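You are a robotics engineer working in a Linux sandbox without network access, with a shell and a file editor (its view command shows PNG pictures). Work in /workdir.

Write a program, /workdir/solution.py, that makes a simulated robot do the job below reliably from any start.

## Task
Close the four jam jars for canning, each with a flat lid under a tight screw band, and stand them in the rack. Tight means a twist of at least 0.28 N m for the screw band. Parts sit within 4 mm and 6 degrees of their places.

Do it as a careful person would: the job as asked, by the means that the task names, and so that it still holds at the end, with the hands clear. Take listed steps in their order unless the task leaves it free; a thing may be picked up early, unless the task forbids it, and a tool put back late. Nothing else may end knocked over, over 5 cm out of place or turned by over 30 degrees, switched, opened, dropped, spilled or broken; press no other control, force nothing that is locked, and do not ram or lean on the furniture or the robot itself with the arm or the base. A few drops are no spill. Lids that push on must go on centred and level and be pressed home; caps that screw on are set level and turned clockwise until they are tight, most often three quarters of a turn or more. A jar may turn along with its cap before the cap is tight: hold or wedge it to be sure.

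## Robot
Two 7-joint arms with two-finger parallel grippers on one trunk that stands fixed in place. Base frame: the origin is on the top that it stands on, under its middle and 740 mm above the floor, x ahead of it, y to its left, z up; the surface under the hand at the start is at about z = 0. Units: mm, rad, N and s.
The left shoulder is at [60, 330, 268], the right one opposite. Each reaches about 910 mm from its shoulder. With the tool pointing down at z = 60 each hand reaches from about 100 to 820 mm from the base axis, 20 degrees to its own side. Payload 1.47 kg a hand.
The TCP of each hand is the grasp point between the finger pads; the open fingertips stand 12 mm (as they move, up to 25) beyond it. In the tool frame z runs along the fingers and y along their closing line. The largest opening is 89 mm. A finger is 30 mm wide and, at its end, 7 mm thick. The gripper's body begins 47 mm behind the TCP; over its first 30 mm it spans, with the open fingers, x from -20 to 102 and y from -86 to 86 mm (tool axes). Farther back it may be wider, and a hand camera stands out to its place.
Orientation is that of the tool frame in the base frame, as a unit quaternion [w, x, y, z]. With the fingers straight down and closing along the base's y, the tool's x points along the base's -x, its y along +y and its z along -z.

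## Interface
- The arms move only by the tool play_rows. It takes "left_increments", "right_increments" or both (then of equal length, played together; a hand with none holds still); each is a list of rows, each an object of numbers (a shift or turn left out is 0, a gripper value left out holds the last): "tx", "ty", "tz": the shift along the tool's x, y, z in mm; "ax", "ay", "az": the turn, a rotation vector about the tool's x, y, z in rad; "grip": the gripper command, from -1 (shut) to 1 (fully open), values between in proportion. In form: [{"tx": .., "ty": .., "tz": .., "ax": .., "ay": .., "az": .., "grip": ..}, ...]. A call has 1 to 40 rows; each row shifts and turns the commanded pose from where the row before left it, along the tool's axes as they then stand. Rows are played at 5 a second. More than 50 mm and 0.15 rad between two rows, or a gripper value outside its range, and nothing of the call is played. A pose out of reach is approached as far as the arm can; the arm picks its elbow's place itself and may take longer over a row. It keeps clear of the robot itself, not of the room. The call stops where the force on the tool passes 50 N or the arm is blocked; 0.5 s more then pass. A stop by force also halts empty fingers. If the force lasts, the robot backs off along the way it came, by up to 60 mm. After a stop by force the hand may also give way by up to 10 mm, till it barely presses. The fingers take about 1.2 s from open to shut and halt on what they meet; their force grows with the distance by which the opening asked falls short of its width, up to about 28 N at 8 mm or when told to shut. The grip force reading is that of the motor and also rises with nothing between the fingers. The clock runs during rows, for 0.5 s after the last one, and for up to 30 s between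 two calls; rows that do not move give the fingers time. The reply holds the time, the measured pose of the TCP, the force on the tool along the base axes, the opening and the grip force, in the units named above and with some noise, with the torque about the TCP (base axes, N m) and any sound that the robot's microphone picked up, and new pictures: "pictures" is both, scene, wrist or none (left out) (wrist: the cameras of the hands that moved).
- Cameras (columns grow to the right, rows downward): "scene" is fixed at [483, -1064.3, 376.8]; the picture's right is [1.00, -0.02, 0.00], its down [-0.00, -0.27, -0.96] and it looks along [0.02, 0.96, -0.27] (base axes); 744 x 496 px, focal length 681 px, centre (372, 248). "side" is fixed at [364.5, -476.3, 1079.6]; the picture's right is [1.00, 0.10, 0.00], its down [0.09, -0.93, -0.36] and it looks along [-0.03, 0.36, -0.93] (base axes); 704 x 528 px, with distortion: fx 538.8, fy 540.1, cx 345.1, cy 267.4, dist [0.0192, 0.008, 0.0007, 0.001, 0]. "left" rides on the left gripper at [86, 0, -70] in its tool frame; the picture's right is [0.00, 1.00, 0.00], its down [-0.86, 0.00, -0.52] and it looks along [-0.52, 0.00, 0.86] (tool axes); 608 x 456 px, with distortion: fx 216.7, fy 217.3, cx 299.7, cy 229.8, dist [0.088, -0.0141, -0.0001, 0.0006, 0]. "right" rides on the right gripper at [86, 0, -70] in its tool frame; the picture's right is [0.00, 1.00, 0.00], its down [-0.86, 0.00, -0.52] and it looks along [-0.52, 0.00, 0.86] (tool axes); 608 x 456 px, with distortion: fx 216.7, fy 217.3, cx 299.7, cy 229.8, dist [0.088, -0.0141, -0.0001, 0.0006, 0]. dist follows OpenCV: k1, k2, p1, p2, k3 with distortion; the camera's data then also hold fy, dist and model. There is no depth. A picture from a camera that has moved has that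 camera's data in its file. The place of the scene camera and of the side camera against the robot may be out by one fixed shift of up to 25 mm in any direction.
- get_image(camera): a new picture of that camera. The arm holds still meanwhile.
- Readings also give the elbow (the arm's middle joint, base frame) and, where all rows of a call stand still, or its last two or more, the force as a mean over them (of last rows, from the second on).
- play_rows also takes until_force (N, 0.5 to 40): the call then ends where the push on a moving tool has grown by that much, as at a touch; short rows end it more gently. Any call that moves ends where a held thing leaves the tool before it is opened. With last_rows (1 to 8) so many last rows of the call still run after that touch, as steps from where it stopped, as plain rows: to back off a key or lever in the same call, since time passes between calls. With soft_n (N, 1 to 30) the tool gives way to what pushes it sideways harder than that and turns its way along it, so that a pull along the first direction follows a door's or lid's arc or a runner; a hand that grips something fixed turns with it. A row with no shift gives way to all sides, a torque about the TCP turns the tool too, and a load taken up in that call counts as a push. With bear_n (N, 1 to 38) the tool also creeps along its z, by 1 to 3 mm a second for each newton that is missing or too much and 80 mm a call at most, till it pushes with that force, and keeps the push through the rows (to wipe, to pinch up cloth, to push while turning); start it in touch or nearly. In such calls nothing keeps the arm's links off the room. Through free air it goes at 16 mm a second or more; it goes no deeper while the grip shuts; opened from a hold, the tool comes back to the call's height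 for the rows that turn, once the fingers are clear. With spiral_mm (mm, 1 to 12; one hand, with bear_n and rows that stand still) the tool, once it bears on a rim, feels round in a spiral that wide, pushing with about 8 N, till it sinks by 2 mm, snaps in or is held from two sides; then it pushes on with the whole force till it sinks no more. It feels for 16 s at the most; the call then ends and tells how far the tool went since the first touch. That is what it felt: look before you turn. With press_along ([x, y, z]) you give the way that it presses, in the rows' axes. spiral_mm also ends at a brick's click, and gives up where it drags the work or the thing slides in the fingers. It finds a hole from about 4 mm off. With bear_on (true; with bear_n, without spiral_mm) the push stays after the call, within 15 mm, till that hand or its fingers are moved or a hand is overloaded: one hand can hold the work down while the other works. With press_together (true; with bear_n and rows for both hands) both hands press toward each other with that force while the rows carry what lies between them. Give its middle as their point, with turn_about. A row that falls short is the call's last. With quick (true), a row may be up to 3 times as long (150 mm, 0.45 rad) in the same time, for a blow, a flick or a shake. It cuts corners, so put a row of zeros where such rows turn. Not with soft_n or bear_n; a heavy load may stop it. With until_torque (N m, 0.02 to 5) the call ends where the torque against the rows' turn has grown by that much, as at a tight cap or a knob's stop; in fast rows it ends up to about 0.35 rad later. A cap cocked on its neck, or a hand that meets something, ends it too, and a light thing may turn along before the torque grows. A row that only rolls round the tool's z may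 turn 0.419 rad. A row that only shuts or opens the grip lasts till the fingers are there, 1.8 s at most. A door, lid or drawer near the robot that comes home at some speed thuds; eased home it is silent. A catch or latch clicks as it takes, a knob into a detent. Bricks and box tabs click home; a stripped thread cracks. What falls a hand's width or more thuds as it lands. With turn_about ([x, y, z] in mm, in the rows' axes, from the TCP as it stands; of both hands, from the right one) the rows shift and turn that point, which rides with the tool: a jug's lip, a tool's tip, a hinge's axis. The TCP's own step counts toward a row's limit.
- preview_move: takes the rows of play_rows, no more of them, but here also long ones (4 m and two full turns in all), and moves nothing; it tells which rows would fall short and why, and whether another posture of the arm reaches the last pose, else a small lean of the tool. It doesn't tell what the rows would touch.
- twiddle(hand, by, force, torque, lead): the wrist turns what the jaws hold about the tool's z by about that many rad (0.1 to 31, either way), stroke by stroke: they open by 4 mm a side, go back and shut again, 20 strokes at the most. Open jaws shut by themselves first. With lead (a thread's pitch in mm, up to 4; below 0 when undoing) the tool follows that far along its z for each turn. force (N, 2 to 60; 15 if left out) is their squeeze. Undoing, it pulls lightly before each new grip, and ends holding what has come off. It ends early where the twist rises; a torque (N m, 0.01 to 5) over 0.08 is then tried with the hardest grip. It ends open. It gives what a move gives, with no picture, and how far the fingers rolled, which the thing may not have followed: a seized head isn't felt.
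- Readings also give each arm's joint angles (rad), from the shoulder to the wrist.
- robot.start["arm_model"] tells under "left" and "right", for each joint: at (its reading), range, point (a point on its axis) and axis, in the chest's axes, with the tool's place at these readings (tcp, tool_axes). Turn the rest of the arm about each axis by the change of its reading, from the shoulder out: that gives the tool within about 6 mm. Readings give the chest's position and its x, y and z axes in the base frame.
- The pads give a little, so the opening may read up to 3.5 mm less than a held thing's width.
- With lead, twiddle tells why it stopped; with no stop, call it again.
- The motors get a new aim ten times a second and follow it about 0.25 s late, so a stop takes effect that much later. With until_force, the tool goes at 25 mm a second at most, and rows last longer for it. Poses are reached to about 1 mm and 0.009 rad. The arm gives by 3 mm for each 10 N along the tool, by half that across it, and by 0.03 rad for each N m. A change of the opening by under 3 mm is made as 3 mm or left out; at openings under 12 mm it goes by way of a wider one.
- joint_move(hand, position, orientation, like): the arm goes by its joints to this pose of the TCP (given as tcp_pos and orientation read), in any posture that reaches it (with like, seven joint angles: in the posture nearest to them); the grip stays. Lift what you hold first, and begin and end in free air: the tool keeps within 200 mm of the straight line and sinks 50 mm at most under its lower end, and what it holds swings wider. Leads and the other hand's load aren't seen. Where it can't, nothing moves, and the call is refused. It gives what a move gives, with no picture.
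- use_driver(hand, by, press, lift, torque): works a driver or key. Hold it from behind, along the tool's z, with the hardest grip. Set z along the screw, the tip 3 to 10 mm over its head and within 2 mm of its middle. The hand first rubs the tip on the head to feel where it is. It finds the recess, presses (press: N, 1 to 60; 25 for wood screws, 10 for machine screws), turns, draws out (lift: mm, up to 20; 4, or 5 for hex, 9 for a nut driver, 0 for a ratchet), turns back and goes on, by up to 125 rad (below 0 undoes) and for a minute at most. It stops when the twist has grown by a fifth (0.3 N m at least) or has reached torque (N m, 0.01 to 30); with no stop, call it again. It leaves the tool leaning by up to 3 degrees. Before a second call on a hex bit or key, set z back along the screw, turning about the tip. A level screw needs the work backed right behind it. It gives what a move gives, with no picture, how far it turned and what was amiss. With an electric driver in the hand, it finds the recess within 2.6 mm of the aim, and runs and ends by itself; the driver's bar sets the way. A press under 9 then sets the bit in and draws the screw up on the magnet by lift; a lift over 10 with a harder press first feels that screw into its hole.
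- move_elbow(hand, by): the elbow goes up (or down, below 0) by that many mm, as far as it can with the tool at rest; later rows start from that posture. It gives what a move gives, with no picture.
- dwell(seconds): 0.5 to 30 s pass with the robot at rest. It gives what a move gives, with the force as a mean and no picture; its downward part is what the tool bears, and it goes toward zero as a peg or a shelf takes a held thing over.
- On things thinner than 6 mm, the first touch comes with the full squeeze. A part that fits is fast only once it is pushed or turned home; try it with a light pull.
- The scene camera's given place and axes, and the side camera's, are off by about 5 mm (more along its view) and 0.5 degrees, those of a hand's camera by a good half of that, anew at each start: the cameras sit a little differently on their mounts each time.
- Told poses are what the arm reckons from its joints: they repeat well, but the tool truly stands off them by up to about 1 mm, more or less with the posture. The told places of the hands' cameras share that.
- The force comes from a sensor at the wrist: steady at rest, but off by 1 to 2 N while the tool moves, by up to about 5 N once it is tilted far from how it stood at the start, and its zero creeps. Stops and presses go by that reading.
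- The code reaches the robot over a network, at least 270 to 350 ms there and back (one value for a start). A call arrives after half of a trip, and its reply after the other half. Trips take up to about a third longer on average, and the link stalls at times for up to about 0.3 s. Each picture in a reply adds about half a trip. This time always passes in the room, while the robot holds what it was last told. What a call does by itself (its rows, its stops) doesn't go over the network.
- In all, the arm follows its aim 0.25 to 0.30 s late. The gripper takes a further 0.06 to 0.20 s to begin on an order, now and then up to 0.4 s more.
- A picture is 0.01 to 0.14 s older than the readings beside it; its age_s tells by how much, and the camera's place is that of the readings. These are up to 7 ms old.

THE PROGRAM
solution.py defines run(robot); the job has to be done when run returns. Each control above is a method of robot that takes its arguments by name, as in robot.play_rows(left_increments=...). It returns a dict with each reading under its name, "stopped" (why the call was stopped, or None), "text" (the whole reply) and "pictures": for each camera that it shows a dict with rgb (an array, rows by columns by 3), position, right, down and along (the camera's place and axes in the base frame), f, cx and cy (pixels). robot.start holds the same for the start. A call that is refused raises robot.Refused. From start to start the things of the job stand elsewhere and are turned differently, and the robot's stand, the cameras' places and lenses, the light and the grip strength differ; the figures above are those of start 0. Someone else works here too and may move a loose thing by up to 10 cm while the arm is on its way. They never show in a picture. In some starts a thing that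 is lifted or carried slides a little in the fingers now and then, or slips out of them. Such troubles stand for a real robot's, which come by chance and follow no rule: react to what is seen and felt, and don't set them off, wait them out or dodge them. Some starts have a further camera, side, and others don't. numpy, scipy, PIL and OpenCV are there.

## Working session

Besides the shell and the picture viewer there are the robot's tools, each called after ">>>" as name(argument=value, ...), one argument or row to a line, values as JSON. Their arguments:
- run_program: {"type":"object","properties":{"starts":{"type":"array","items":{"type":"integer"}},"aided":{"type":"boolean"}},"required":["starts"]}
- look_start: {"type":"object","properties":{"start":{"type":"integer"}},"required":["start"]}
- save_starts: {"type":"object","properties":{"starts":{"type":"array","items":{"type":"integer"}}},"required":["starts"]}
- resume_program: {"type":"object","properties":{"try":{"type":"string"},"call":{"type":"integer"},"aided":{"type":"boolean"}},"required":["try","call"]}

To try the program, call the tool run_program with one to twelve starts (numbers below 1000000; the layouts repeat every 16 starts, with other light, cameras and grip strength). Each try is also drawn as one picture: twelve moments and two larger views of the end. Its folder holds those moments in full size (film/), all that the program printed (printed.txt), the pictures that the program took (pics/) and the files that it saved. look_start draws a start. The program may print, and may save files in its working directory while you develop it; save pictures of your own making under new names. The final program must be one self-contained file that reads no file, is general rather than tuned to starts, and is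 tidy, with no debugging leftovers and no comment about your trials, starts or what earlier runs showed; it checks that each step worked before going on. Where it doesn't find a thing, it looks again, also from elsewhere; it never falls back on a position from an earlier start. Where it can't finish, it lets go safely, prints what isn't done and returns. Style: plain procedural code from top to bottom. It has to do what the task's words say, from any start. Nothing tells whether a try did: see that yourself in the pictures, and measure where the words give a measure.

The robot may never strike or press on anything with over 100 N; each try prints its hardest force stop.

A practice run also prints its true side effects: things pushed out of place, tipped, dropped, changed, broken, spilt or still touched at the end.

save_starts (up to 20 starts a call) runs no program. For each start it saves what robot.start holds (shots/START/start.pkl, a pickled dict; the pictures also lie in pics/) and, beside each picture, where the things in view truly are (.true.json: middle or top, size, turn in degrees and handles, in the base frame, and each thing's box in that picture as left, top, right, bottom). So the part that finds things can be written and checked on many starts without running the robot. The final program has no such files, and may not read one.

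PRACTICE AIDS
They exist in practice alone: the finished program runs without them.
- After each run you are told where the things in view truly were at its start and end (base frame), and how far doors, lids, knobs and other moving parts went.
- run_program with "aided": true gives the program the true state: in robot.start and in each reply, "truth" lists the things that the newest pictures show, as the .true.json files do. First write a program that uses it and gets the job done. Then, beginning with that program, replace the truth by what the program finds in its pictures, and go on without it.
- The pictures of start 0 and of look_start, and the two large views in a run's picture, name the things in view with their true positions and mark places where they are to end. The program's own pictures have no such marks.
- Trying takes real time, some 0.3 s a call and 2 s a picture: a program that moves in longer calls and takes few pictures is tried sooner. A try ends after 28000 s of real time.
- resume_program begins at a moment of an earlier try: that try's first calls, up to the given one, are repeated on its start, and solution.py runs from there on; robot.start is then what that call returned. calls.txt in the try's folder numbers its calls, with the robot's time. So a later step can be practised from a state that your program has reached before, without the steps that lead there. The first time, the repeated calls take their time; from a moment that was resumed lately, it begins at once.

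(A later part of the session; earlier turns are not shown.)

View /workdir/view/m.png

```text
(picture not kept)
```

```bash
cd /workdir && ls && wc -l parts/* dev/*
```

```text
dev
parts
pics
runs
shots
solution.py
start0
tools_common.py
view
  120 parts/p10_head.py
   26 parts/p15_read.py
  142 parts/p20_kin.py
  161 parts/p25_clear.py
   92 parts/p30_move.py
  101 parts/p40_cam.py
   51 parts/p45_room.py
  171 parts/p60_handle.py
  218 parts/p70_job.py
   63 dev/aided.py
   12 dev/build.py
   13 dev/cam.py
   38 dev/carve.py
   13 dev/ed.py
   54 dev/fake.py
   11 dev/kin.py
   51 dev/lib0.py
   55 dev/log.py
   16 dev/mont.py
   32 dev/mot0.py
   30 dev/off.py
   22 dev/plan_view.py
   24 dev/probe.py
    2 dev/sh.sh
   19 dev/t_col.py
   22 dev/t_geo.py
   24 dev/t_hold.py
   17 dev/t_probe.py
   11 dev/t_room.py
 1611 total
```

```bash
cd /workdir && cat parts/p10_head.py parts/p15_read.py parts/p20_kin.py parts/p25_clear.py
```

```text
"""Close four jam jars with flat lids and screw bands and stand them in the rack.

The hand cameras find the things. Each jar gets a lid and then a band, which is
run down while the jar stands on the table. One hand then lifts the jar by its
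band into the other hand, twists the band tight and lowers the jar into the rack.
Lengths are in mm, angles in rad, forces in N and torques in N m.
"""
import itertools

import cv2
import numpy as np
from scipy import ndimage
from scipy.optimize import least_squares
from scipy.sparse.csgraph import dijkstra
from scipy.spatial import Delaunay
from scipy.spatial.distance import cdist
from scipy.spatial.transform import Rotation

HANDS = ("left", "right")
OTHER = {"left": "right", "right": "left"}
MIRROR = {"left": -1.0, "right": 1.0}
UP = np.array([0.0, 0.0, 1.0])
FULL_OPENING = 89.0
ARM_GAP = 16.0

# For each kind of thing: its size, how far its top lies beyond the TCP when
# it is held, and the openings that take it in and that hold it.
RADIUS = {"jar": 29.0, "lid": 26.5, "band": 30.5}
HEIGHT = {"jar": 76.0, "lid": 5.0, "band": 14.5}
DEPTH = {"jar": -26.0, "lid": 17.0, "band": 8.5}
OPEN = {"jar": 76.0, "lid": 70.0, "band": 76.0}
SHUT = {"jar": 0.0, "lid": 50.0, "band": 0.0}
# Heights of a lid's top and a band's top.
LID_ON_STAND, LID_ON_JAR, BAND_ON_JAR, BAND_HOME = 25.0, 78.3, 85.5, 80.5
PITCH, TIGHT, JAR_WEIGHT = 4.7, 0.28, 2.3
# The TCP's height when a thing is carried, the longest turn in one go, and
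# how far below its top the second hand holds a jar.
HOVER = {"jar": 200.0, "lid": 135.0, "band": 135.0}
STROKE = 4.8
HOLD_BELOW = 48.5

# The rack's rings, from the middle of its plate; its handles lie along x.
RINGS = 45.0 * np.array([[1, 1, 0], [-1, 1, 0], [-1, -1, 0], [1, -1, 0]])
PLATE_TOP, RING_TOP = 8.0, 40.0

# How far a jar has come, and the height of its top then.
BARE, LIDDED, BANDED, TIGHTENED, RACKED = range(5)
JAR_TOPS = (HEIGHT["jar"], LID_ON_JAR, BAND_HOME + 2, BAND_HOME, BAND_HOME + PLATE_TOP)

# Capsules (link, end, end, radius) round the right arm with all joints at zero,
# from its shoulder. The left arm is its mirror image.
ARM_CAPSULES = (
    (0, (0, 0, -250), (0, 0, -20), 55), (0, (-75, 0, -245), (-75, 0, -245), 25),
    (2, (0, -10, 0), (0, 72, 0), 52), (2, (0, 75, 50), (0, 75, 105), 50),
    (3, (0, 5, 105), (0, 0, 225), 52), (3, (52, 25, 293), (52, -70, 293), 52),
    (4, (12, -66, 335), (-25, -62, 375), 46), (4, (-25, 0, 380), (-25, 0, 485), 44),
    (5, (-25, -35, 510), (-25, -72, 580), 34), (5, (-25, -62, 635), (-25, 15, 635), 44),
    (6, (-60, 0, 640), (-95, 0, 630), 47), (6, (-101, 0, 670), (-101, 0, 735), 41),
)
# The camera post that stands between the arms.
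POST_CAPSULES = (
    (0, (0, 0, 15), (0, 0, 50), 47), (0, (-15, 0, 120), (-190, 0, 760), 23),
    (0, (-85, -20, 94), (48, -15, 94), 18), (0, (-85, 20, 94), (48, 15, 94), 18),
)
# Corners of the leaflet's sheet: along its foot, toward its back, up.
SHEET = np.array([[-210, -96, 0], [210, -96, 0], [210, 38, 265], [-210, 38, 265]], float)

state = {}


class Trouble(Exception):
    """A step did not work out as planned."""


# ---------------------------------------------------------------- geometry

def wrap(angle):
    return (angle + np.pi) % (2 * np.pi) - np.pi


def heading(angle):
    angle = np.asarray(angle, float)
    return np.stack([np.cos(angle), np.sin(angle), np.zeros_like(angle)], -1)


def bearing(vector):
    return np.arctan2(vector[..., 1], vector[..., 0])


def length(vector):
    return np.linalg.norm(vector, axis=-1)


def apart(a, b):
    """Level distance between places."""
    return length((a - b)[..., :2])


def at_height(place, z):
    return np.array([place[0], place[1], z], float)


def turn(rotation_vector):
    return Rotation.from_rotvec(rotation_vector).as_matrix()


def turn_vector(axes):
    return Rotation.from_matrix(axes).as_rotvec()


def tool_down(yaw, lean=0.0, toward=0.0):
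    """Tool axes with the camera on the side yaw and the fingers leaning toward a bearing."""
    x = heading(yaw)
    return turn(lean * np.cross(heading(toward), UP)) @ np.stack([x, np.cross(x, UP), -UP], 1)


def tip_length(opening):
    """How far the fingertips stand beyond the TCP; they swing on links of 55 mm."""
    return np.sqrt(55.0 ** 2 - (35.5 - (FULL_OPENING - opening) / 2) ** 2) - 30.0


# ---------------------------------------------------------------- readings

def call(control, **arguments):
    """Use one of the robot's controls and keep its readings."""
    reply = getattr(state["robot"], control)(**arguments)
    if "left_tcp_pos" in reply:
        state["reading"] = reply
    return reply


def place_of(hand):
    return np.array(state["reading"][hand + "_tcp_pos"], float)


def axes_of(hand):
    return Rotation.from_quat(np.roll(state["reading"][hand + "_orientation"], -1)).as_matrix()


def joints(hand):
    return np.array(state["reading"][hand + "_joint angles"], float)


def opening_of(hand):
    return min(state["reading"][hand + "_gripper_width"], FULL_OPENING)


# ---------------------------------------------------------------- arm model

def link_motions(points, axes, angles):
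    """Turn and shift of each link, from the base out, for each row of joint angles."""
    spin = np.tile(np.eye(3), (len(angles), 1, 1))
    shift = np.zeros((len(angles), 3))
    motions = [(spin, shift)]
    for point, axis, angle in zip(points, axes, angles.T):
        step = turn(angle[:, None] * axis)
        shift = shift + np.einsum("nij,nj->ni", spin, point - step @ point)
        spin = spin @ step
        motions.append((spin, shift))
    return motions


def string_balls(capsules):
    """Rows of (link, x, y, z, radius) that fill the capsules."""
    balls = []
    for link, a, b, radius in capsules:
        count = int(np.ceil(length(np.subtract(a, b)) / radius)) + 1
        balls += [(link, *middle, radius) for middle in np.linspace(a, b, count)]
    return np.array(balls)


def read_arm(start, hand):
    """The arm's joints, tool and links as they stand with all joints at zero."""
    model = start["arm_model"][hand]
    chest = np.array(start["chest position"])
    points = np.array(model["point"]) + chest
    axes = np.array(model["axis"]) / length(np.array(model["axis"]))[:, None]
    motions = [(spin[0], shift[0]) for spin, shift in link_motions(points, axes, -np.array([model["at"]]))]
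    spin, shift = motions[7]
    balls = string_balls(ARM_CAPSULES)
    balls[:, 1:4] = balls[:, 1:4] * [1, MIRROR[hand], 1] + points[0]
    return {
        "points": np.array([s @ point + t for (s, t), point in zip(motions, points)]),
        "axes": np.array([s @ axis for (s, _), axis in zip(motions, axes)]),
        "tcp": spin @ (np.array(model["tcp"]) + chest) + shift,
        "tool": turn(turn_vector(spin @ np.array(model["tool_axes"]).T)),
        "range": np.array(model["range"]),
        "shoulder": points[0],
        "balls": balls,
    }


def forward(hand, angles):
    """TCP places, tool axes and link motions for rows of joint angles."""
    arm = state["arms"][hand]
    motions = link_motions(arm["points"], arm["axes"], np.atleast_2d(angles))
    spin, shift = motions[7]
    return spin @ arm["tcp"] + shift, spin @ arm["tool"], motions


def solve(hand, places, axes, seeds):
    """Joint angles near the seeds for the poses, and whether each of them reaches its pose."""
    arm = state["arms"][hand]
    angles = np.array(np.atleast_2d(seeds), float)
    lever = 300.0
    for _ in range(25):
        tcp, tool, motions = forward(hand, angles)
        error = np.hstack([(places - tcp) / lever, turn_vector(axes @ tool.transpose(0, 2, 1))])
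        if np.abs(error).max() < 1e-4:
            break
        columns = []
        for (spin, shift), point, axis in zip(motions, arm["points"], arm["axes"]):
            along = spin @ axis
            columns.append(np.hstack([np.cross(along, tcp - spin @ point - shift) / lever, along]))
        jacobian = np.stack(columns, 2)
        square = jacobian @ jacobian.transpose(0, 2, 1) + 1e-3 * np.eye(6)
        step = (jacobian.transpose(0, 2, 1) @ np.linalg.solve(square, error[..., None]))[..., 0]
        angles += step / np.maximum(1, np.abs(step).max(1, keepdims=True) / 0.3)
    return angles, np.abs(error).max(1) < 2e-3


def elbow_up(hand, places, axes):
    """Postures with the elbow straight up that come close to the poses, as seeds."""
    arm = state["arms"][hand]
    upper, fore = arm["points"][3] - arm["points"][1], arm["points"][5] - arm["points"][3]
    offset, _, tool_length = np.abs(arm["tcp"] - arm["points"][5])
    wrist = places - tool_length * axes[:, :, 2] - arm["shoulder"]
    out = heading(bearing(wrist))
    pitch = np.arctan2((axes[:, :, 2] * out).sum(1), -axes[:, 2, 2]).clip(-0.7, 1.4)
    radius, height = length(wrist[:, :2]) - offset * np.cos(pitch), wrist[:, 2] - offset * np.sin(pitch)
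    a, b, c = length(upper), length(fore), np.hypot(radius, height)
    rise = np.arccos(np.clip((a * a + c * c - b * b) / (2 * a * c), -1, 1))
    bend = np.arccos(np.clip((c * c - a * a - b * b) / (2 * a * b), -1, 1))
    angles = np.zeros((len(places), 7))
    angles[:, 0] = MIRROR[hand] * bearing(wrist)
    angles[:, 1] = np.arctan2(radius, height) - rise - np.arctan2(upper[0], upper[2])
    angles[:, 3] = bend + np.arctan2(upper[0], upper[2]) - np.arctan2(fore[0], fore[2])
    angles[:, 5] = np.pi - pitch - angles[:, 1] - angles[:, 3]
    rest = forward(hand, angles)[1].transpose(0, 2, 1) @ axes
    angles[:, 6] = MIRROR[hand] * np.arctan2(rest[:, 1, 0] - rest[:, 0, 1], rest[:, 0, 0] + rest[:, 1, 1])
    return angles


def joint_room(hand, angles):
    """How far the postures are from a joint's end or from a stretched elbow."""
    low, high = state["arms"][hand]["range"].T
    return np.minimum(np.minimum(angles - low, high - angles).min(-1), angles[..., 3] - 0.55)


def hand_balls(opening):
    """Balls round the gripper and its camera, in tool axes."""
    half, tip = opening / 2, tip_length(opening)
    capsules = [(7, (3, -28, -66), (3, 28, -66), 27), (7, (0, -16, -110), (0, 16, -110), 38),
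                (7, (91, 0, -77), (91, 0, -77), 21), (7, (50, 0, -112), (70, 0, -98), 13)]
    for side in (-1, 1):
        capsules += [(7, (-10, side * (half + 4), tip - 6), (10, side * (half + 4), tip - 6), 6),
                     (7, (-8, side * (half + 8), tip - 22), (8, side * (half + 8), tip - 22), 9),
                     (7, (0, side * (half + 16), tip - 45), (0, side * (half + 34), tip - 73), 14),
                     (7, (-44, side * 9, -87), (-44, side * 9, -102), 21)]
    return string_balls(capsules)


def load_balls(hold):
    """Balls round the edges of a held thing, in tool axes. They count as link 8."""
    up = tool_down(0.0, hold["lean"])[2]
    across = np.cross([0, 1, 0], up)
    kind = hold["thing"]["kind"]
    size = 10.0 if kind == "jar" else 7.0
    ring = (RADIUS[kind] + 1 - size) * heading(np.arange(10) * np.pi / 5)[:, :2] @ [across, (0, 1, 0)]
    depths = (15, 42, BAND_HOME - size) if kind == "jar" else (HEIGHT[kind] / 2,)
    return np.array([(8, *(hold["offset"] - depth * up + point), size) for depth in depths for point in ring])


def arm_balls(hand, angles, opening, hold=None):
    """Middles, radii and link numbers of the balls round an arm and what it holds."""
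    tcp, tool, motions = forward(hand, angles)
    links, gripper = state["arms"][hand]["balls"], hand_balls(opening)
    if hold:
        gripper = np.vstack([gripper, load_balls(hold)])
    middles = [links[links[:, 0] == link, 1:4] @ spin.transpose(0, 2, 1) + shift[:, None]
               for link, (spin, shift) in enumerate(motions)]
    middles.append(gripper[:, 1:4] @ tool.transpose(0, 2, 1) + tcp[:, None])
    balls = np.vstack([links, gripper])
    return np.concatenate(middles, 1), balls[:, 4], balls[:, 0]


def balls_now(hand):
    return arm_balls(hand, joints(hand), opening_of(hand), state["holds"][hand])

# ---------------------------------------------------------------- keeping clear

def lying(kind=None):
    """The known things, of one kind or of all, that are in neither hand."""
    return [thing for thing in state["things"] if kind in (None, thing["kind"])
            and not any(hold and hold["thing"] is thing for hold in state["holds"].values())]


def seen_from(pose, points):
    """Coordinates of points in the axes of a body that stands at (x, y, yaw)."""
    offset = points - at_height(pose, 0)
    return offset @ heading(pose[2]), offset @ heading(pose[2] + np.pi / 2), offset[..., 2]


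def beyond(*gaps):
    return np.sqrt(sum(np.maximum(gap, 0) ** 2 for gap in gaps))


def clutter_gap(points, visited=None):
    """Distance of points from all that stands on the table, but for the thing at the visited place."""
    x, y, z = seen_from(state["leaflet"], points)
    slope = (SHEET[3] - SHEET[0]) / length(SHEET[3] - SHEET[0])
    in_front = slope[1] * z - slope[2] * (y - SHEET[0, 1])
    gaps = [beyond(np.abs(x) - SHEET[1, 0], np.max([in_front, np.abs(y) + SHEET[0, 1], z - SHEET[2, 2]], 0)) - 12]
    if state["rack"] is not None:
        x, y, z = seen_from(state["rack"], points)
        gaps += [beyond(np.abs(x) - 80, np.abs(y) - 80, z - RING_TOP), beyond(np.abs(x) - 115, np.abs(y) - 33, z - 53)]
    drums = [(thing["top"], RADIUS[thing["kind"]]) for thing in lying()] + state["stands"]
    gaps += [beyond(apart(points, top) - radius, points[..., 2] - top[2])
             for top, radius in drums if visited is None or apart(top, visited) > 20]
    return np.min(gaps, 0)


def ball_gap(middles, radii, other_middles, other_radii):
    """For each posture, the least distance between its balls and a fixed set of balls."""
    gaps = cdist(middles.reshape(-1, 3), other_middles.reshape(-1, 3)).reshape(*middles.shape[:2], -1, len(other_radii))
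    return ((gaps - other_radii).min((2, 3)) - radii).min(1)


def clearances(hand, angles, opening, hold, other, visited=None):
    """For each posture, its room toward the things, wall, table, own links, post, other arm and joint ends."""
    middles, radii, links = arm_balls(hand, angles, opening, hold)
    outer, inner = links >= 6, links <= 3
    own = length(middles[:, outer, None] - middles[:, None, inner]) - radii[outer, None] - radii[inner]
    middles, radii, links = middles[:, links > 0], radii[links > 0], links[links > 0]
    margins = np.where(links < 7, 4.0, 0.0)
    lifted = (radii > 10) | (visited is None)
    normal, distance = state["wall"]
    return np.stack([(clutter_gap(middles, visited) - radii - margins).min(1),
                     (distance - middles @ normal - radii - 3 * (4 - margins)).min(1),
                     (middles[..., 2] - radii)[:, lifted].min(1),
                     own.min((1, 2)) - 15,
                     ball_gap(middles, radii + 2 * margins, state["post"][:, 1:4], state["post"][:, 4]),
                     ball_gap(middles, radii, *other[:2]) - ARM_GAP,
                     150 * (joint_room(hand, np.atleast_2d(angles)) - 0.04)], 1)


def crowding(rooms):
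    return 60 * np.exp(-rooms.clip(-20) / 10).sum(-1)


def ways_through(hand, stages, other, visited=None):
    """Clear ways through stages (places, axes, opening, hold) that each offer the same choices.

    A way is a choice with the arm's posture at each stage. The best way comes first.
    """
    places, axes = stages[0][:2]
    swivels = np.repeat([0.0, 0.6, -0.6], len(places))
    choices = np.tile(np.arange(len(places)), 3)
    seeds = elbow_up(hand, places, axes)[choices] + swivels[:, None] * [-0.6, 0, 1, 0, -0.4, 0, 0]
    postures, rooms = seeds[:, None], np.full((len(choices), 1), np.inf)
    keep = length(places - 247 * axes[:, :, 2] - state["arms"][hand]["shoulder"])[choices] < 740
    for places, axes, opening, hold in stages:
        choices, postures, rooms = choices[keep], postures[keep], rooms[keep]
        if not len(choices):
            return []
        angles, keep = solve(hand, places[choices], axes[choices], postures[:, -1])
        postures = np.concatenate([postures, angles[:, None]], 1)
        rooms = np.minimum(rooms, clearances(hand, angles, opening, hold, other, visited))
        keep &= rooms.min(1) > 0
    first = postures[:, 1]
    costs = (crowding(rooms) + 4 * np.abs(postures[:, 1:, 2]).max(1) + np.abs(first[:, 6])
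             + 2 * np.abs(first - joints(hand)).max(1))
    return [{"choice": choices[k], "postures": postures[k, 1:], "room": rooms[k].min(), "cost": costs[k]}
            for k in np.argsort(costs) if keep[k]]


def upright(hand, places, rolls):
    """Postures with the tool straight down and the camera turned by rolls from outward, and which are in reach."""
    yaws = bearing(places - state["arms"][hand]["shoulder"]) + rolls
    axes = np.array([tool_down(yaw) for yaw in yaws])
    return solve(hand, places, axes, elbow_up(hand, places, axes))


def waypoints(hand, ends):
    """Postures above the two ends of a route and spread over the table."""
    places, axes, _ = forward(hand, ends)
    shifts = np.array([(x, y, z) for x, y in ((0, 0), (110, 0), (-110, 0), (0, 110), (0, -110)) for z in (50, 130, 230)])
    near, reached = solve(hand, (places[:, None] + shifts).reshape(-1, 3), axes.repeat(len(shifts), 0),
                          ends.repeat(len(shifts), 0))
    fan = np.array([at_height(state["arms"][hand]["shoulder"] + radius * heading(angle), z)
                    for radius in (280, 400, 530) for angle in np.arange(-1.6, 1.7, 0.4) for z in (240, 400)])
    wide, wide_reached = upright(hand, fan, 0.0)
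    wide[:, 6] = np.resize([*ends[:, 6], ends[:, 6].mean(), 0, ends[:, 6].mean()], len(wide))
    return np.vstack([near[reached], wide[wide_reached]])


def leg_is_clear(hand, ends, other):
    """Whether a joint move keeps its distance, stays near the straight line and carries a jar upright."""
    hold = state["holds"][hand]
    count = int(length((ends[1] - ends[0]) * [30, 30, 20, 20, 12, 12, 6])) + 4
    angles = np.linspace(*ends, count)
    places, axes, _ = forward(hand, angles)
    if (length(places - np.linspace(places[0], places[-1], count)).max() > 170
            or places[:, 2].min() < places[[0, -1], 2].min() - 35
            or hold and hold["thing"]["kind"] == "jar" and (axes[:, 2] @ axes[0, 2]).min() < 0.99):
        return False
    rooms = clearances(hand, angles, opening_of(hand), hold, other)
    return (rooms > np.minimum(12, np.minimum(rooms[0], rooms[-1]) - 2)).all()


def find_route(hand, start, goal, other, barred=()):
    """Postures that lead to the goal by clear joint moves, leaving out legs that were refused, or None."""
    ends = np.array([start, goal])
    between = waypoints(hand, ends)
    rooms = clearances(hand, between, opening_of(hand), state["holds"][hand], other)
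    nodes = np.vstack([ends, between[rooms.min(1) > 14]])
    scaled = nodes * [1, 1, 1, 1, 0.6, 0.6, 0.3]
    costs = cdist(scaled, scaled) + 0.5
    for a, b in barred:
        costs[np.ix_(length(nodes - a) < 0.3, length(nodes - b) < 0.3)] = np.inf
    tested = set()
    while len(tested) < 300:
        before = dijkstra(costs, indices=0, return_predecessors=True)[1]
        route = [1]
        while route[0] > 0:
            route.insert(0, before[route[0]])
        if route[0] < 0:
            break
        legs = set(zip(route, route[1:])) - tested
        if not legs:
            return nodes[route[1:]]
        tested |= legs
        for a, b in legs:
            if not leg_is_clear(hand, nodes[[a, b]], other):
                costs[a, b] = np.inf
    return None


def find_rest(hand):
    """A folded posture in which the arm is out of the other's way."""
    shoulder = state["arms"][hand]["shoulder"]
    places = np.array([at_height(shoulder + radius * heading(angle), z) for radius in (230, 280)
                       for angle in np.arange(-1.4, 1.5, 0.1) for z in (340, 420)])
    angles, reached = upright(hand, places, 0.0)
    base = state["arms"][OTHER[hand]]["balls"][:1]
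    rooms = clearances(hand, angles, FULL_OPENING, None, (base[:, 1:4], base[:, 4]))
    merit = 0.2 * places[:, 2] - 0.1 * places[:, 0] - np.abs(places[:, 1] - 1.45 * shoulder[1]) - 2 * crowding(rooms)
    return angles[np.where(reached, merit, -np.inf).argmax()]
```

```bash
cd /workdir && cat parts/p30_move.py parts/p40_cam.py parts/p45_room.py
```

```text
# ---------------------------------------------------------------- moving

def settle(hand, reply, place, axes):
    """Note the pose from which the hand's next rows start, and see that its load is still there."""
    arrived = not reply["stopped"] and length(place_of(hand) - place) < 8
    state["aims"][hand] = (place, axes) if arrived else (place_of(hand), axes_of(hand))
    hold = state["holds"][hand]
    if hold and (abs(opening_of(hand) - hold["width"]) > 4 or "left the" in (reply["stopped"] or "")):
        raise Trouble(f"the {hold['thing']['kind']} slipped in the {hand} hand")
    if not arrived and not reply["stopped"]:
        raise Trouble(f"the {hand} hand fell short")
    return arrived


def rows_along(axes, shift, spin, count, pivot):
    """Rows that shift a point of the tool evenly while the tool turns about it."""
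    swing = pivot - turn(spin / count) @ pivot
    steps = [(*((axes @ turn(spin * k / count)).T @ shift / count + swing), *(spin / count)) for k in range(count)]
    return [dict(zip(("tx", "ty", "tz", "ax", "ay", "az"), map(float, step))) for step in steps]


def slide(hand, place, axes=None, step=30.0, **stops):
    """Move the tool in a straight line. False where it is stopped on the way."""
    start, start_axes = state["aims"][hand]
    axes = start_axes if axes is None else axes
    spin = turn_vector(start_axes.T @ axes)
    count = min(int(max(length(place - start) / step, length(spin) / 0.12)) + 1, 40)
    rows = rows_along(start_axes, place - start, spin, count, np.zeros(3))
    return settle(hand, call("play_rows", **{hand + "_increments": rows}, **stops), place, axes)


def glide(hand, place, axes=None, step=30.0):
    """Move the tool in a straight line on which nothing should be in its way."""
    if not slide(hand, place, axes, step):
        raise Trouble(f"the {hand} hand was stopped on its way")


def rise(hand, z, step=20.0):
    place = state["aims"][hand][0]
    if place[2] < z - 1:
        glide(hand, at_height(place, z), step=step)


def screw(hand, angle, sink, step, pivot, **stops):
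    """Roll the tool clockwise about a point while it sinks. False where it is stopped on the way."""
    place, axes = state["aims"][hand]
    rows = rows_along(axes, -sink * UP, angle * UP, min(int(np.ceil(abs(angle) / step)), 40), pivot)
    reply = call("play_rows", **{hand + "_increments": rows}, **stops)
    end = axes @ turn(angle * UP)
    return settle(hand, reply, place - sink * UP + axes @ pivot - end @ pivot, end)


def grip(hand, opening):
    """Drive the fingers toward an opening and give the one that they reach."""
    call("play_rows", **{hand + "_increments": [{"grip": float(2 * opening / FULL_OPENING - 1)}]})
    return opening_of(hand)


def travel(hand, goal):
    """Take the arm to a posture by joint moves that keep clear of everything. False where there is no way."""
    barred = []
    if np.abs(joints(hand) - goal).max() < 0.05 and length(forward(hand, goal)[0][0] - state["aims"][hand][0]) < 1:
        return True
    while len(barred) < 2:
        route = find_route(hand, joints(hand), goal, balls_now(OTHER[hand]), barred)
        if route is None:
            break
        try:
            for posture in route:
                places, axes, _ = forward(hand, posture)
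                reply = call("joint_move", hand=hand, position=places[0].tolist(), like=posture.tolist(),
                             orientation=np.roll(Rotation.from_matrix(axes[0]).as_quat(), 1).tolist())
                if not settle(hand, reply, places[0], axes[0]):
                    raise Trouble(f"the {hand} arm was stopped on its way")
            return True
        except state["robot"].Refused:
            barred.append((joints(hand), posture))
    return False


def rest(hand):
    """Fold an arm out of the way; the other one makes room first where it has to."""
    if np.abs(joints(hand) - state["rests"][hand]).max() > 0.15 and not travel(hand, state["rests"][hand]):
        if not all(travel(arm, state["rests"][arm]) for arm in (OTHER[hand], hand)):
            raise Trouble(f"the {hand} arm cannot get out of the way")


def resting(hand):
    """The balls round an arm in its folded posture."""
    return arm_balls(hand, state["rests"][hand], FULL_OPENING)


# ---------------------------------------------------------------- pictures

def project(picture, points):
    """Pixel places of points; those that the lens cannot show land far outside."""
    local = (points - picture["position"]) @ picture["axes"]
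    depth = np.maximum(local[..., 2], 1e-6)
    x, y = local[..., 0] / depth, local[..., 1] / depth
    square = x * x + y * y
    k1, k2, p1, p2, k3 = picture.get("dist", np.zeros(5))
    gain = 1 + square * (k1 + square * (k2 + square * k3))
    column = picture["cx"] + picture["f"] * (x * gain + 2 * p1 * x * y + p2 * (square + 2 * x * x))
    row = picture["cy"] + picture["fy"] * (y * gain + 2 * p2 * x * y + p1 * (square + 2 * y * y))
    return np.where((square < 3.5)[..., None], np.stack([column, row], -1), -1e4)


def sample(image, pixels):
    """Values of a float image at pixel places; not a number outside it."""
    grid = pixels.reshape(-1, pixels.shape[-2], 2).astype(np.float32)
    values = [cv2.remap(image, part, None, cv2.INTER_LINEAR, borderValue=(np.nan,) * 4)
              for part in np.array_split(grid, len(grid) // 30000 + 1)]
    return np.concatenate(values).reshape(pixels.shape[:-1] + image.shape[2:])


def ramp(values, zero, one):
    return np.clip((values - zero) / (one - zero), 0, 1)


def cover(mask, picture, points):
    """Clear the mask where the convex body through the points shows in the picture."""
    pixels = project(picture, points).reshape(-1, 2)
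    pixels = pixels[pixels[:, 0] > -9e3]
    if len(pixels) > 2:
        cv2.fillConvexPoly(mask, cv2.convexHull(pixels.astype(np.int32)), 0)


def clear_of_robot(picture):
    """Mask of the pixels that show no part of the robot."""
    mask = np.ones(picture["rgb"].shape[:2], np.uint8)
    bodies = [(state["post"][:, 1:4], state["post"][:, 4])]
    for hand in HANDS:
        middles, radii, _ = arm_balls(hand, joints(hand), opening_of(hand))
        bodies.append((middles[0], radii))
    rays = np.array([ray for ray in itertools.product((-1, 0, 1), repeat=3) if any(ray)], float)
    rays /= length(rays)[:, None]
    for middles, radii in bodies:
        for middle, radius in zip(middles, radii):
            if length(middle - picture["position"]) > radius + 25:
                cover(mask, picture, middle + (1.05 * radius + 3) * rays)
    return mask


def develop(raw, camera):
    """A picture with its colours as log ratios against those of the table's wood."""
    picture = dict(raw, camera=camera, fy=raw.get("fy", raw["f"]))
    picture["told"] = (np.array(raw["position"]), np.stack([raw["right"], raw["down"], raw["along"]], 1))
    remount(picture, state["mounts"].get(camera, np.zeros(6)))
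    picture["clear"] = clear_of_robot(picture)
    logs = np.log(cv2.GaussianBlur(raw["rgb"].astype(np.float32), (0, 0), 0.7) + 6)
    across = np.stack(np.meshgrid(np.arange(50, 750, 10), np.arange(-400, 400, 10), [0]), -1)[:, :, 0]
    table = sample(np.dstack([logs, picture["clear"]]), project(picture, across)).reshape(-1, 4)
    table = table[table[:, 3] == 1, :3]
    if len(table) < 100:
        table = logs[picture["clear"] > 0]
    red, blue = table[:, 0] - table[:, 1], table[:, 2] - table[:, 1]
    brown = (red > 0.14) & (red < 0.65) & (blue < -0.08)
    r, g, b = (logs - np.median(table[brown] if brown.sum() > 30 else table, 0)).transpose(2, 0, 1)
    picture.update(red=r - g, yellow=2 * g - r - b, warm=r - b, light=g)
    return picture


def remount(picture, mount):
    """Correct the camera's told place by a shift and a turn in its own axes."""
    position, axes = picture["told"]
    picture["position"] = position + axes @ mount[:3]
    picture["axes"] = axes @ turn(mount[3:])


def masked(picture, image):
    return np.where(picture["clear"] > 0, image, np.nan).astype(np.float32)


def placed(poses, points):
    """Points of a body set down at each of the poses (x, y, yaw)."""
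    x, y, yaw = np.moveaxis(np.asarray(poses, float)[..., None], -2, 0)
    u, v, w = points.T
    return np.stack([x + u * np.cos(yaw) - v * np.sin(yaw), y + u * np.sin(yaw) + v * np.cos(yaw), w + 0 * x], -1)


def climb(score, guess, steps, rounds):
    """Pattern search: the best parameters near a guess and their score."""
    pattern = np.array(list(itertools.product((0, -1, 1), repeat=len(steps)))) * steps
    for _ in range(8 * rounds):
        scores = score(guess + pattern)
        guess = guess + pattern[scores.argmax()]
        if scores.argmax() == 0:
            pattern, rounds = pattern / 2, rounds - 1
            if rounds == 0:
                break
    return guess, scores.max()


# ---------------------------------------------------------------- the room

def contrast(pictures, images, inside, outside):
    """Mean step of the images from points outside an outline to those inside, over all pictures."""
    return sum(np.nan_to_num(sample(image, project(picture, inside)) - sample(image, project(picture, outside)))
               for picture, image in zip(pictures, images)).mean(-1)


def find_leaflet(pictures):
    """Pose of the standing leaflet, from the outline of its pale sheet, and how plainly it shows."""
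    paper = [masked(picture, ramp(picture["red"], -0.08, -0.17) * ramp(picture["yellow"], 0.2, 0.1)
                    * ramp(picture["warm"], -0.9, -0.7) * ramp(cv2.dilate(picture["light"], None), -0.35, 0.35))
             for picture in pictures]
    share = np.linspace(0.06, 0.94, 12)[:, None]
    outline = np.vstack([SHEET[k - 1] + share * (SHEET[k] - SHEET[k - 1]) for k in range(4)])
    inward = np.repeat([SHEET[k - 2] - SHEET[k - 1] for k in range(4)], len(share), 0)
    inward /= length(inward)[:, None]

    def score(poses, widths):
        return sum(contrast(pictures, paper, placed(poses, outline + width * inward),
                            placed(poses, (outline - width * inward).clip([-999, -999, 0])))
                   for width in widths) / len(widths)

    poses = np.array(list(itertools.product(range(150, 900, 25), range(-600, 601, 25), np.arange(-3.1, 3.1, 0.13))))
    poses = poses[(heading(poses[:, 2] + np.pi / 2)[:, :2] * (poses[:, :2] - [150, 0])).sum(1) > 100]
    leads = poses[np.argsort(-score(poses, [25]))[:12]]
    return max((climb(lambda tried: score(tried, [5, 10, 18]), lead, [12, 12, 0.06], 3) for lead in leads),
               key=lambda fit: fit[1])


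def find_wall(pictures, leaflet):
    """Normal and distance of the table's back edge behind the leaflet, where the wall rises."""
    wood = [masked(picture, ramp(picture["red"], -0.22, -0.12) * ramp(picture["yellow"], 0.25, 0.15))
            for picture in pictures]
    line = np.linspace(-750, 750, 100)[:, None] * [1, 0, 0]
    poses = np.array([(*(leaflet[:2] + back * heading(leaflet[2] + skew + np.pi / 2)[:2]), leaflet[2] + skew)
                      for back in range(90, 330, 6) for skew in np.arange(-0.45, 0.46, 0.015)])
    scores = sum(contrast(pictures, wood, placed(poses, line - [0, width, 0]), placed(poses, line + [0, width, 0]))
                 for width in (8, 20, 40))
    x, y, yaw = poses[scores.argmax()]
    normal = heading(yaw + np.pi / 2)
    return normal, normal @ [x, y, 0]


def hide_leaflet(picture):
    """Keep the leaflet, whose drawings look like the things, out of the search."""
    corners = np.vstack([SHEET, SHEET[:2] * [1, -1, 1]]) * 1.03
    edges = np.vstack([np.linspace(a, b, 12) for a, b in itertools.combinations(corners, 2)])
    cover(picture["clear"], picture, placed(state["leaflet"], edges))
```

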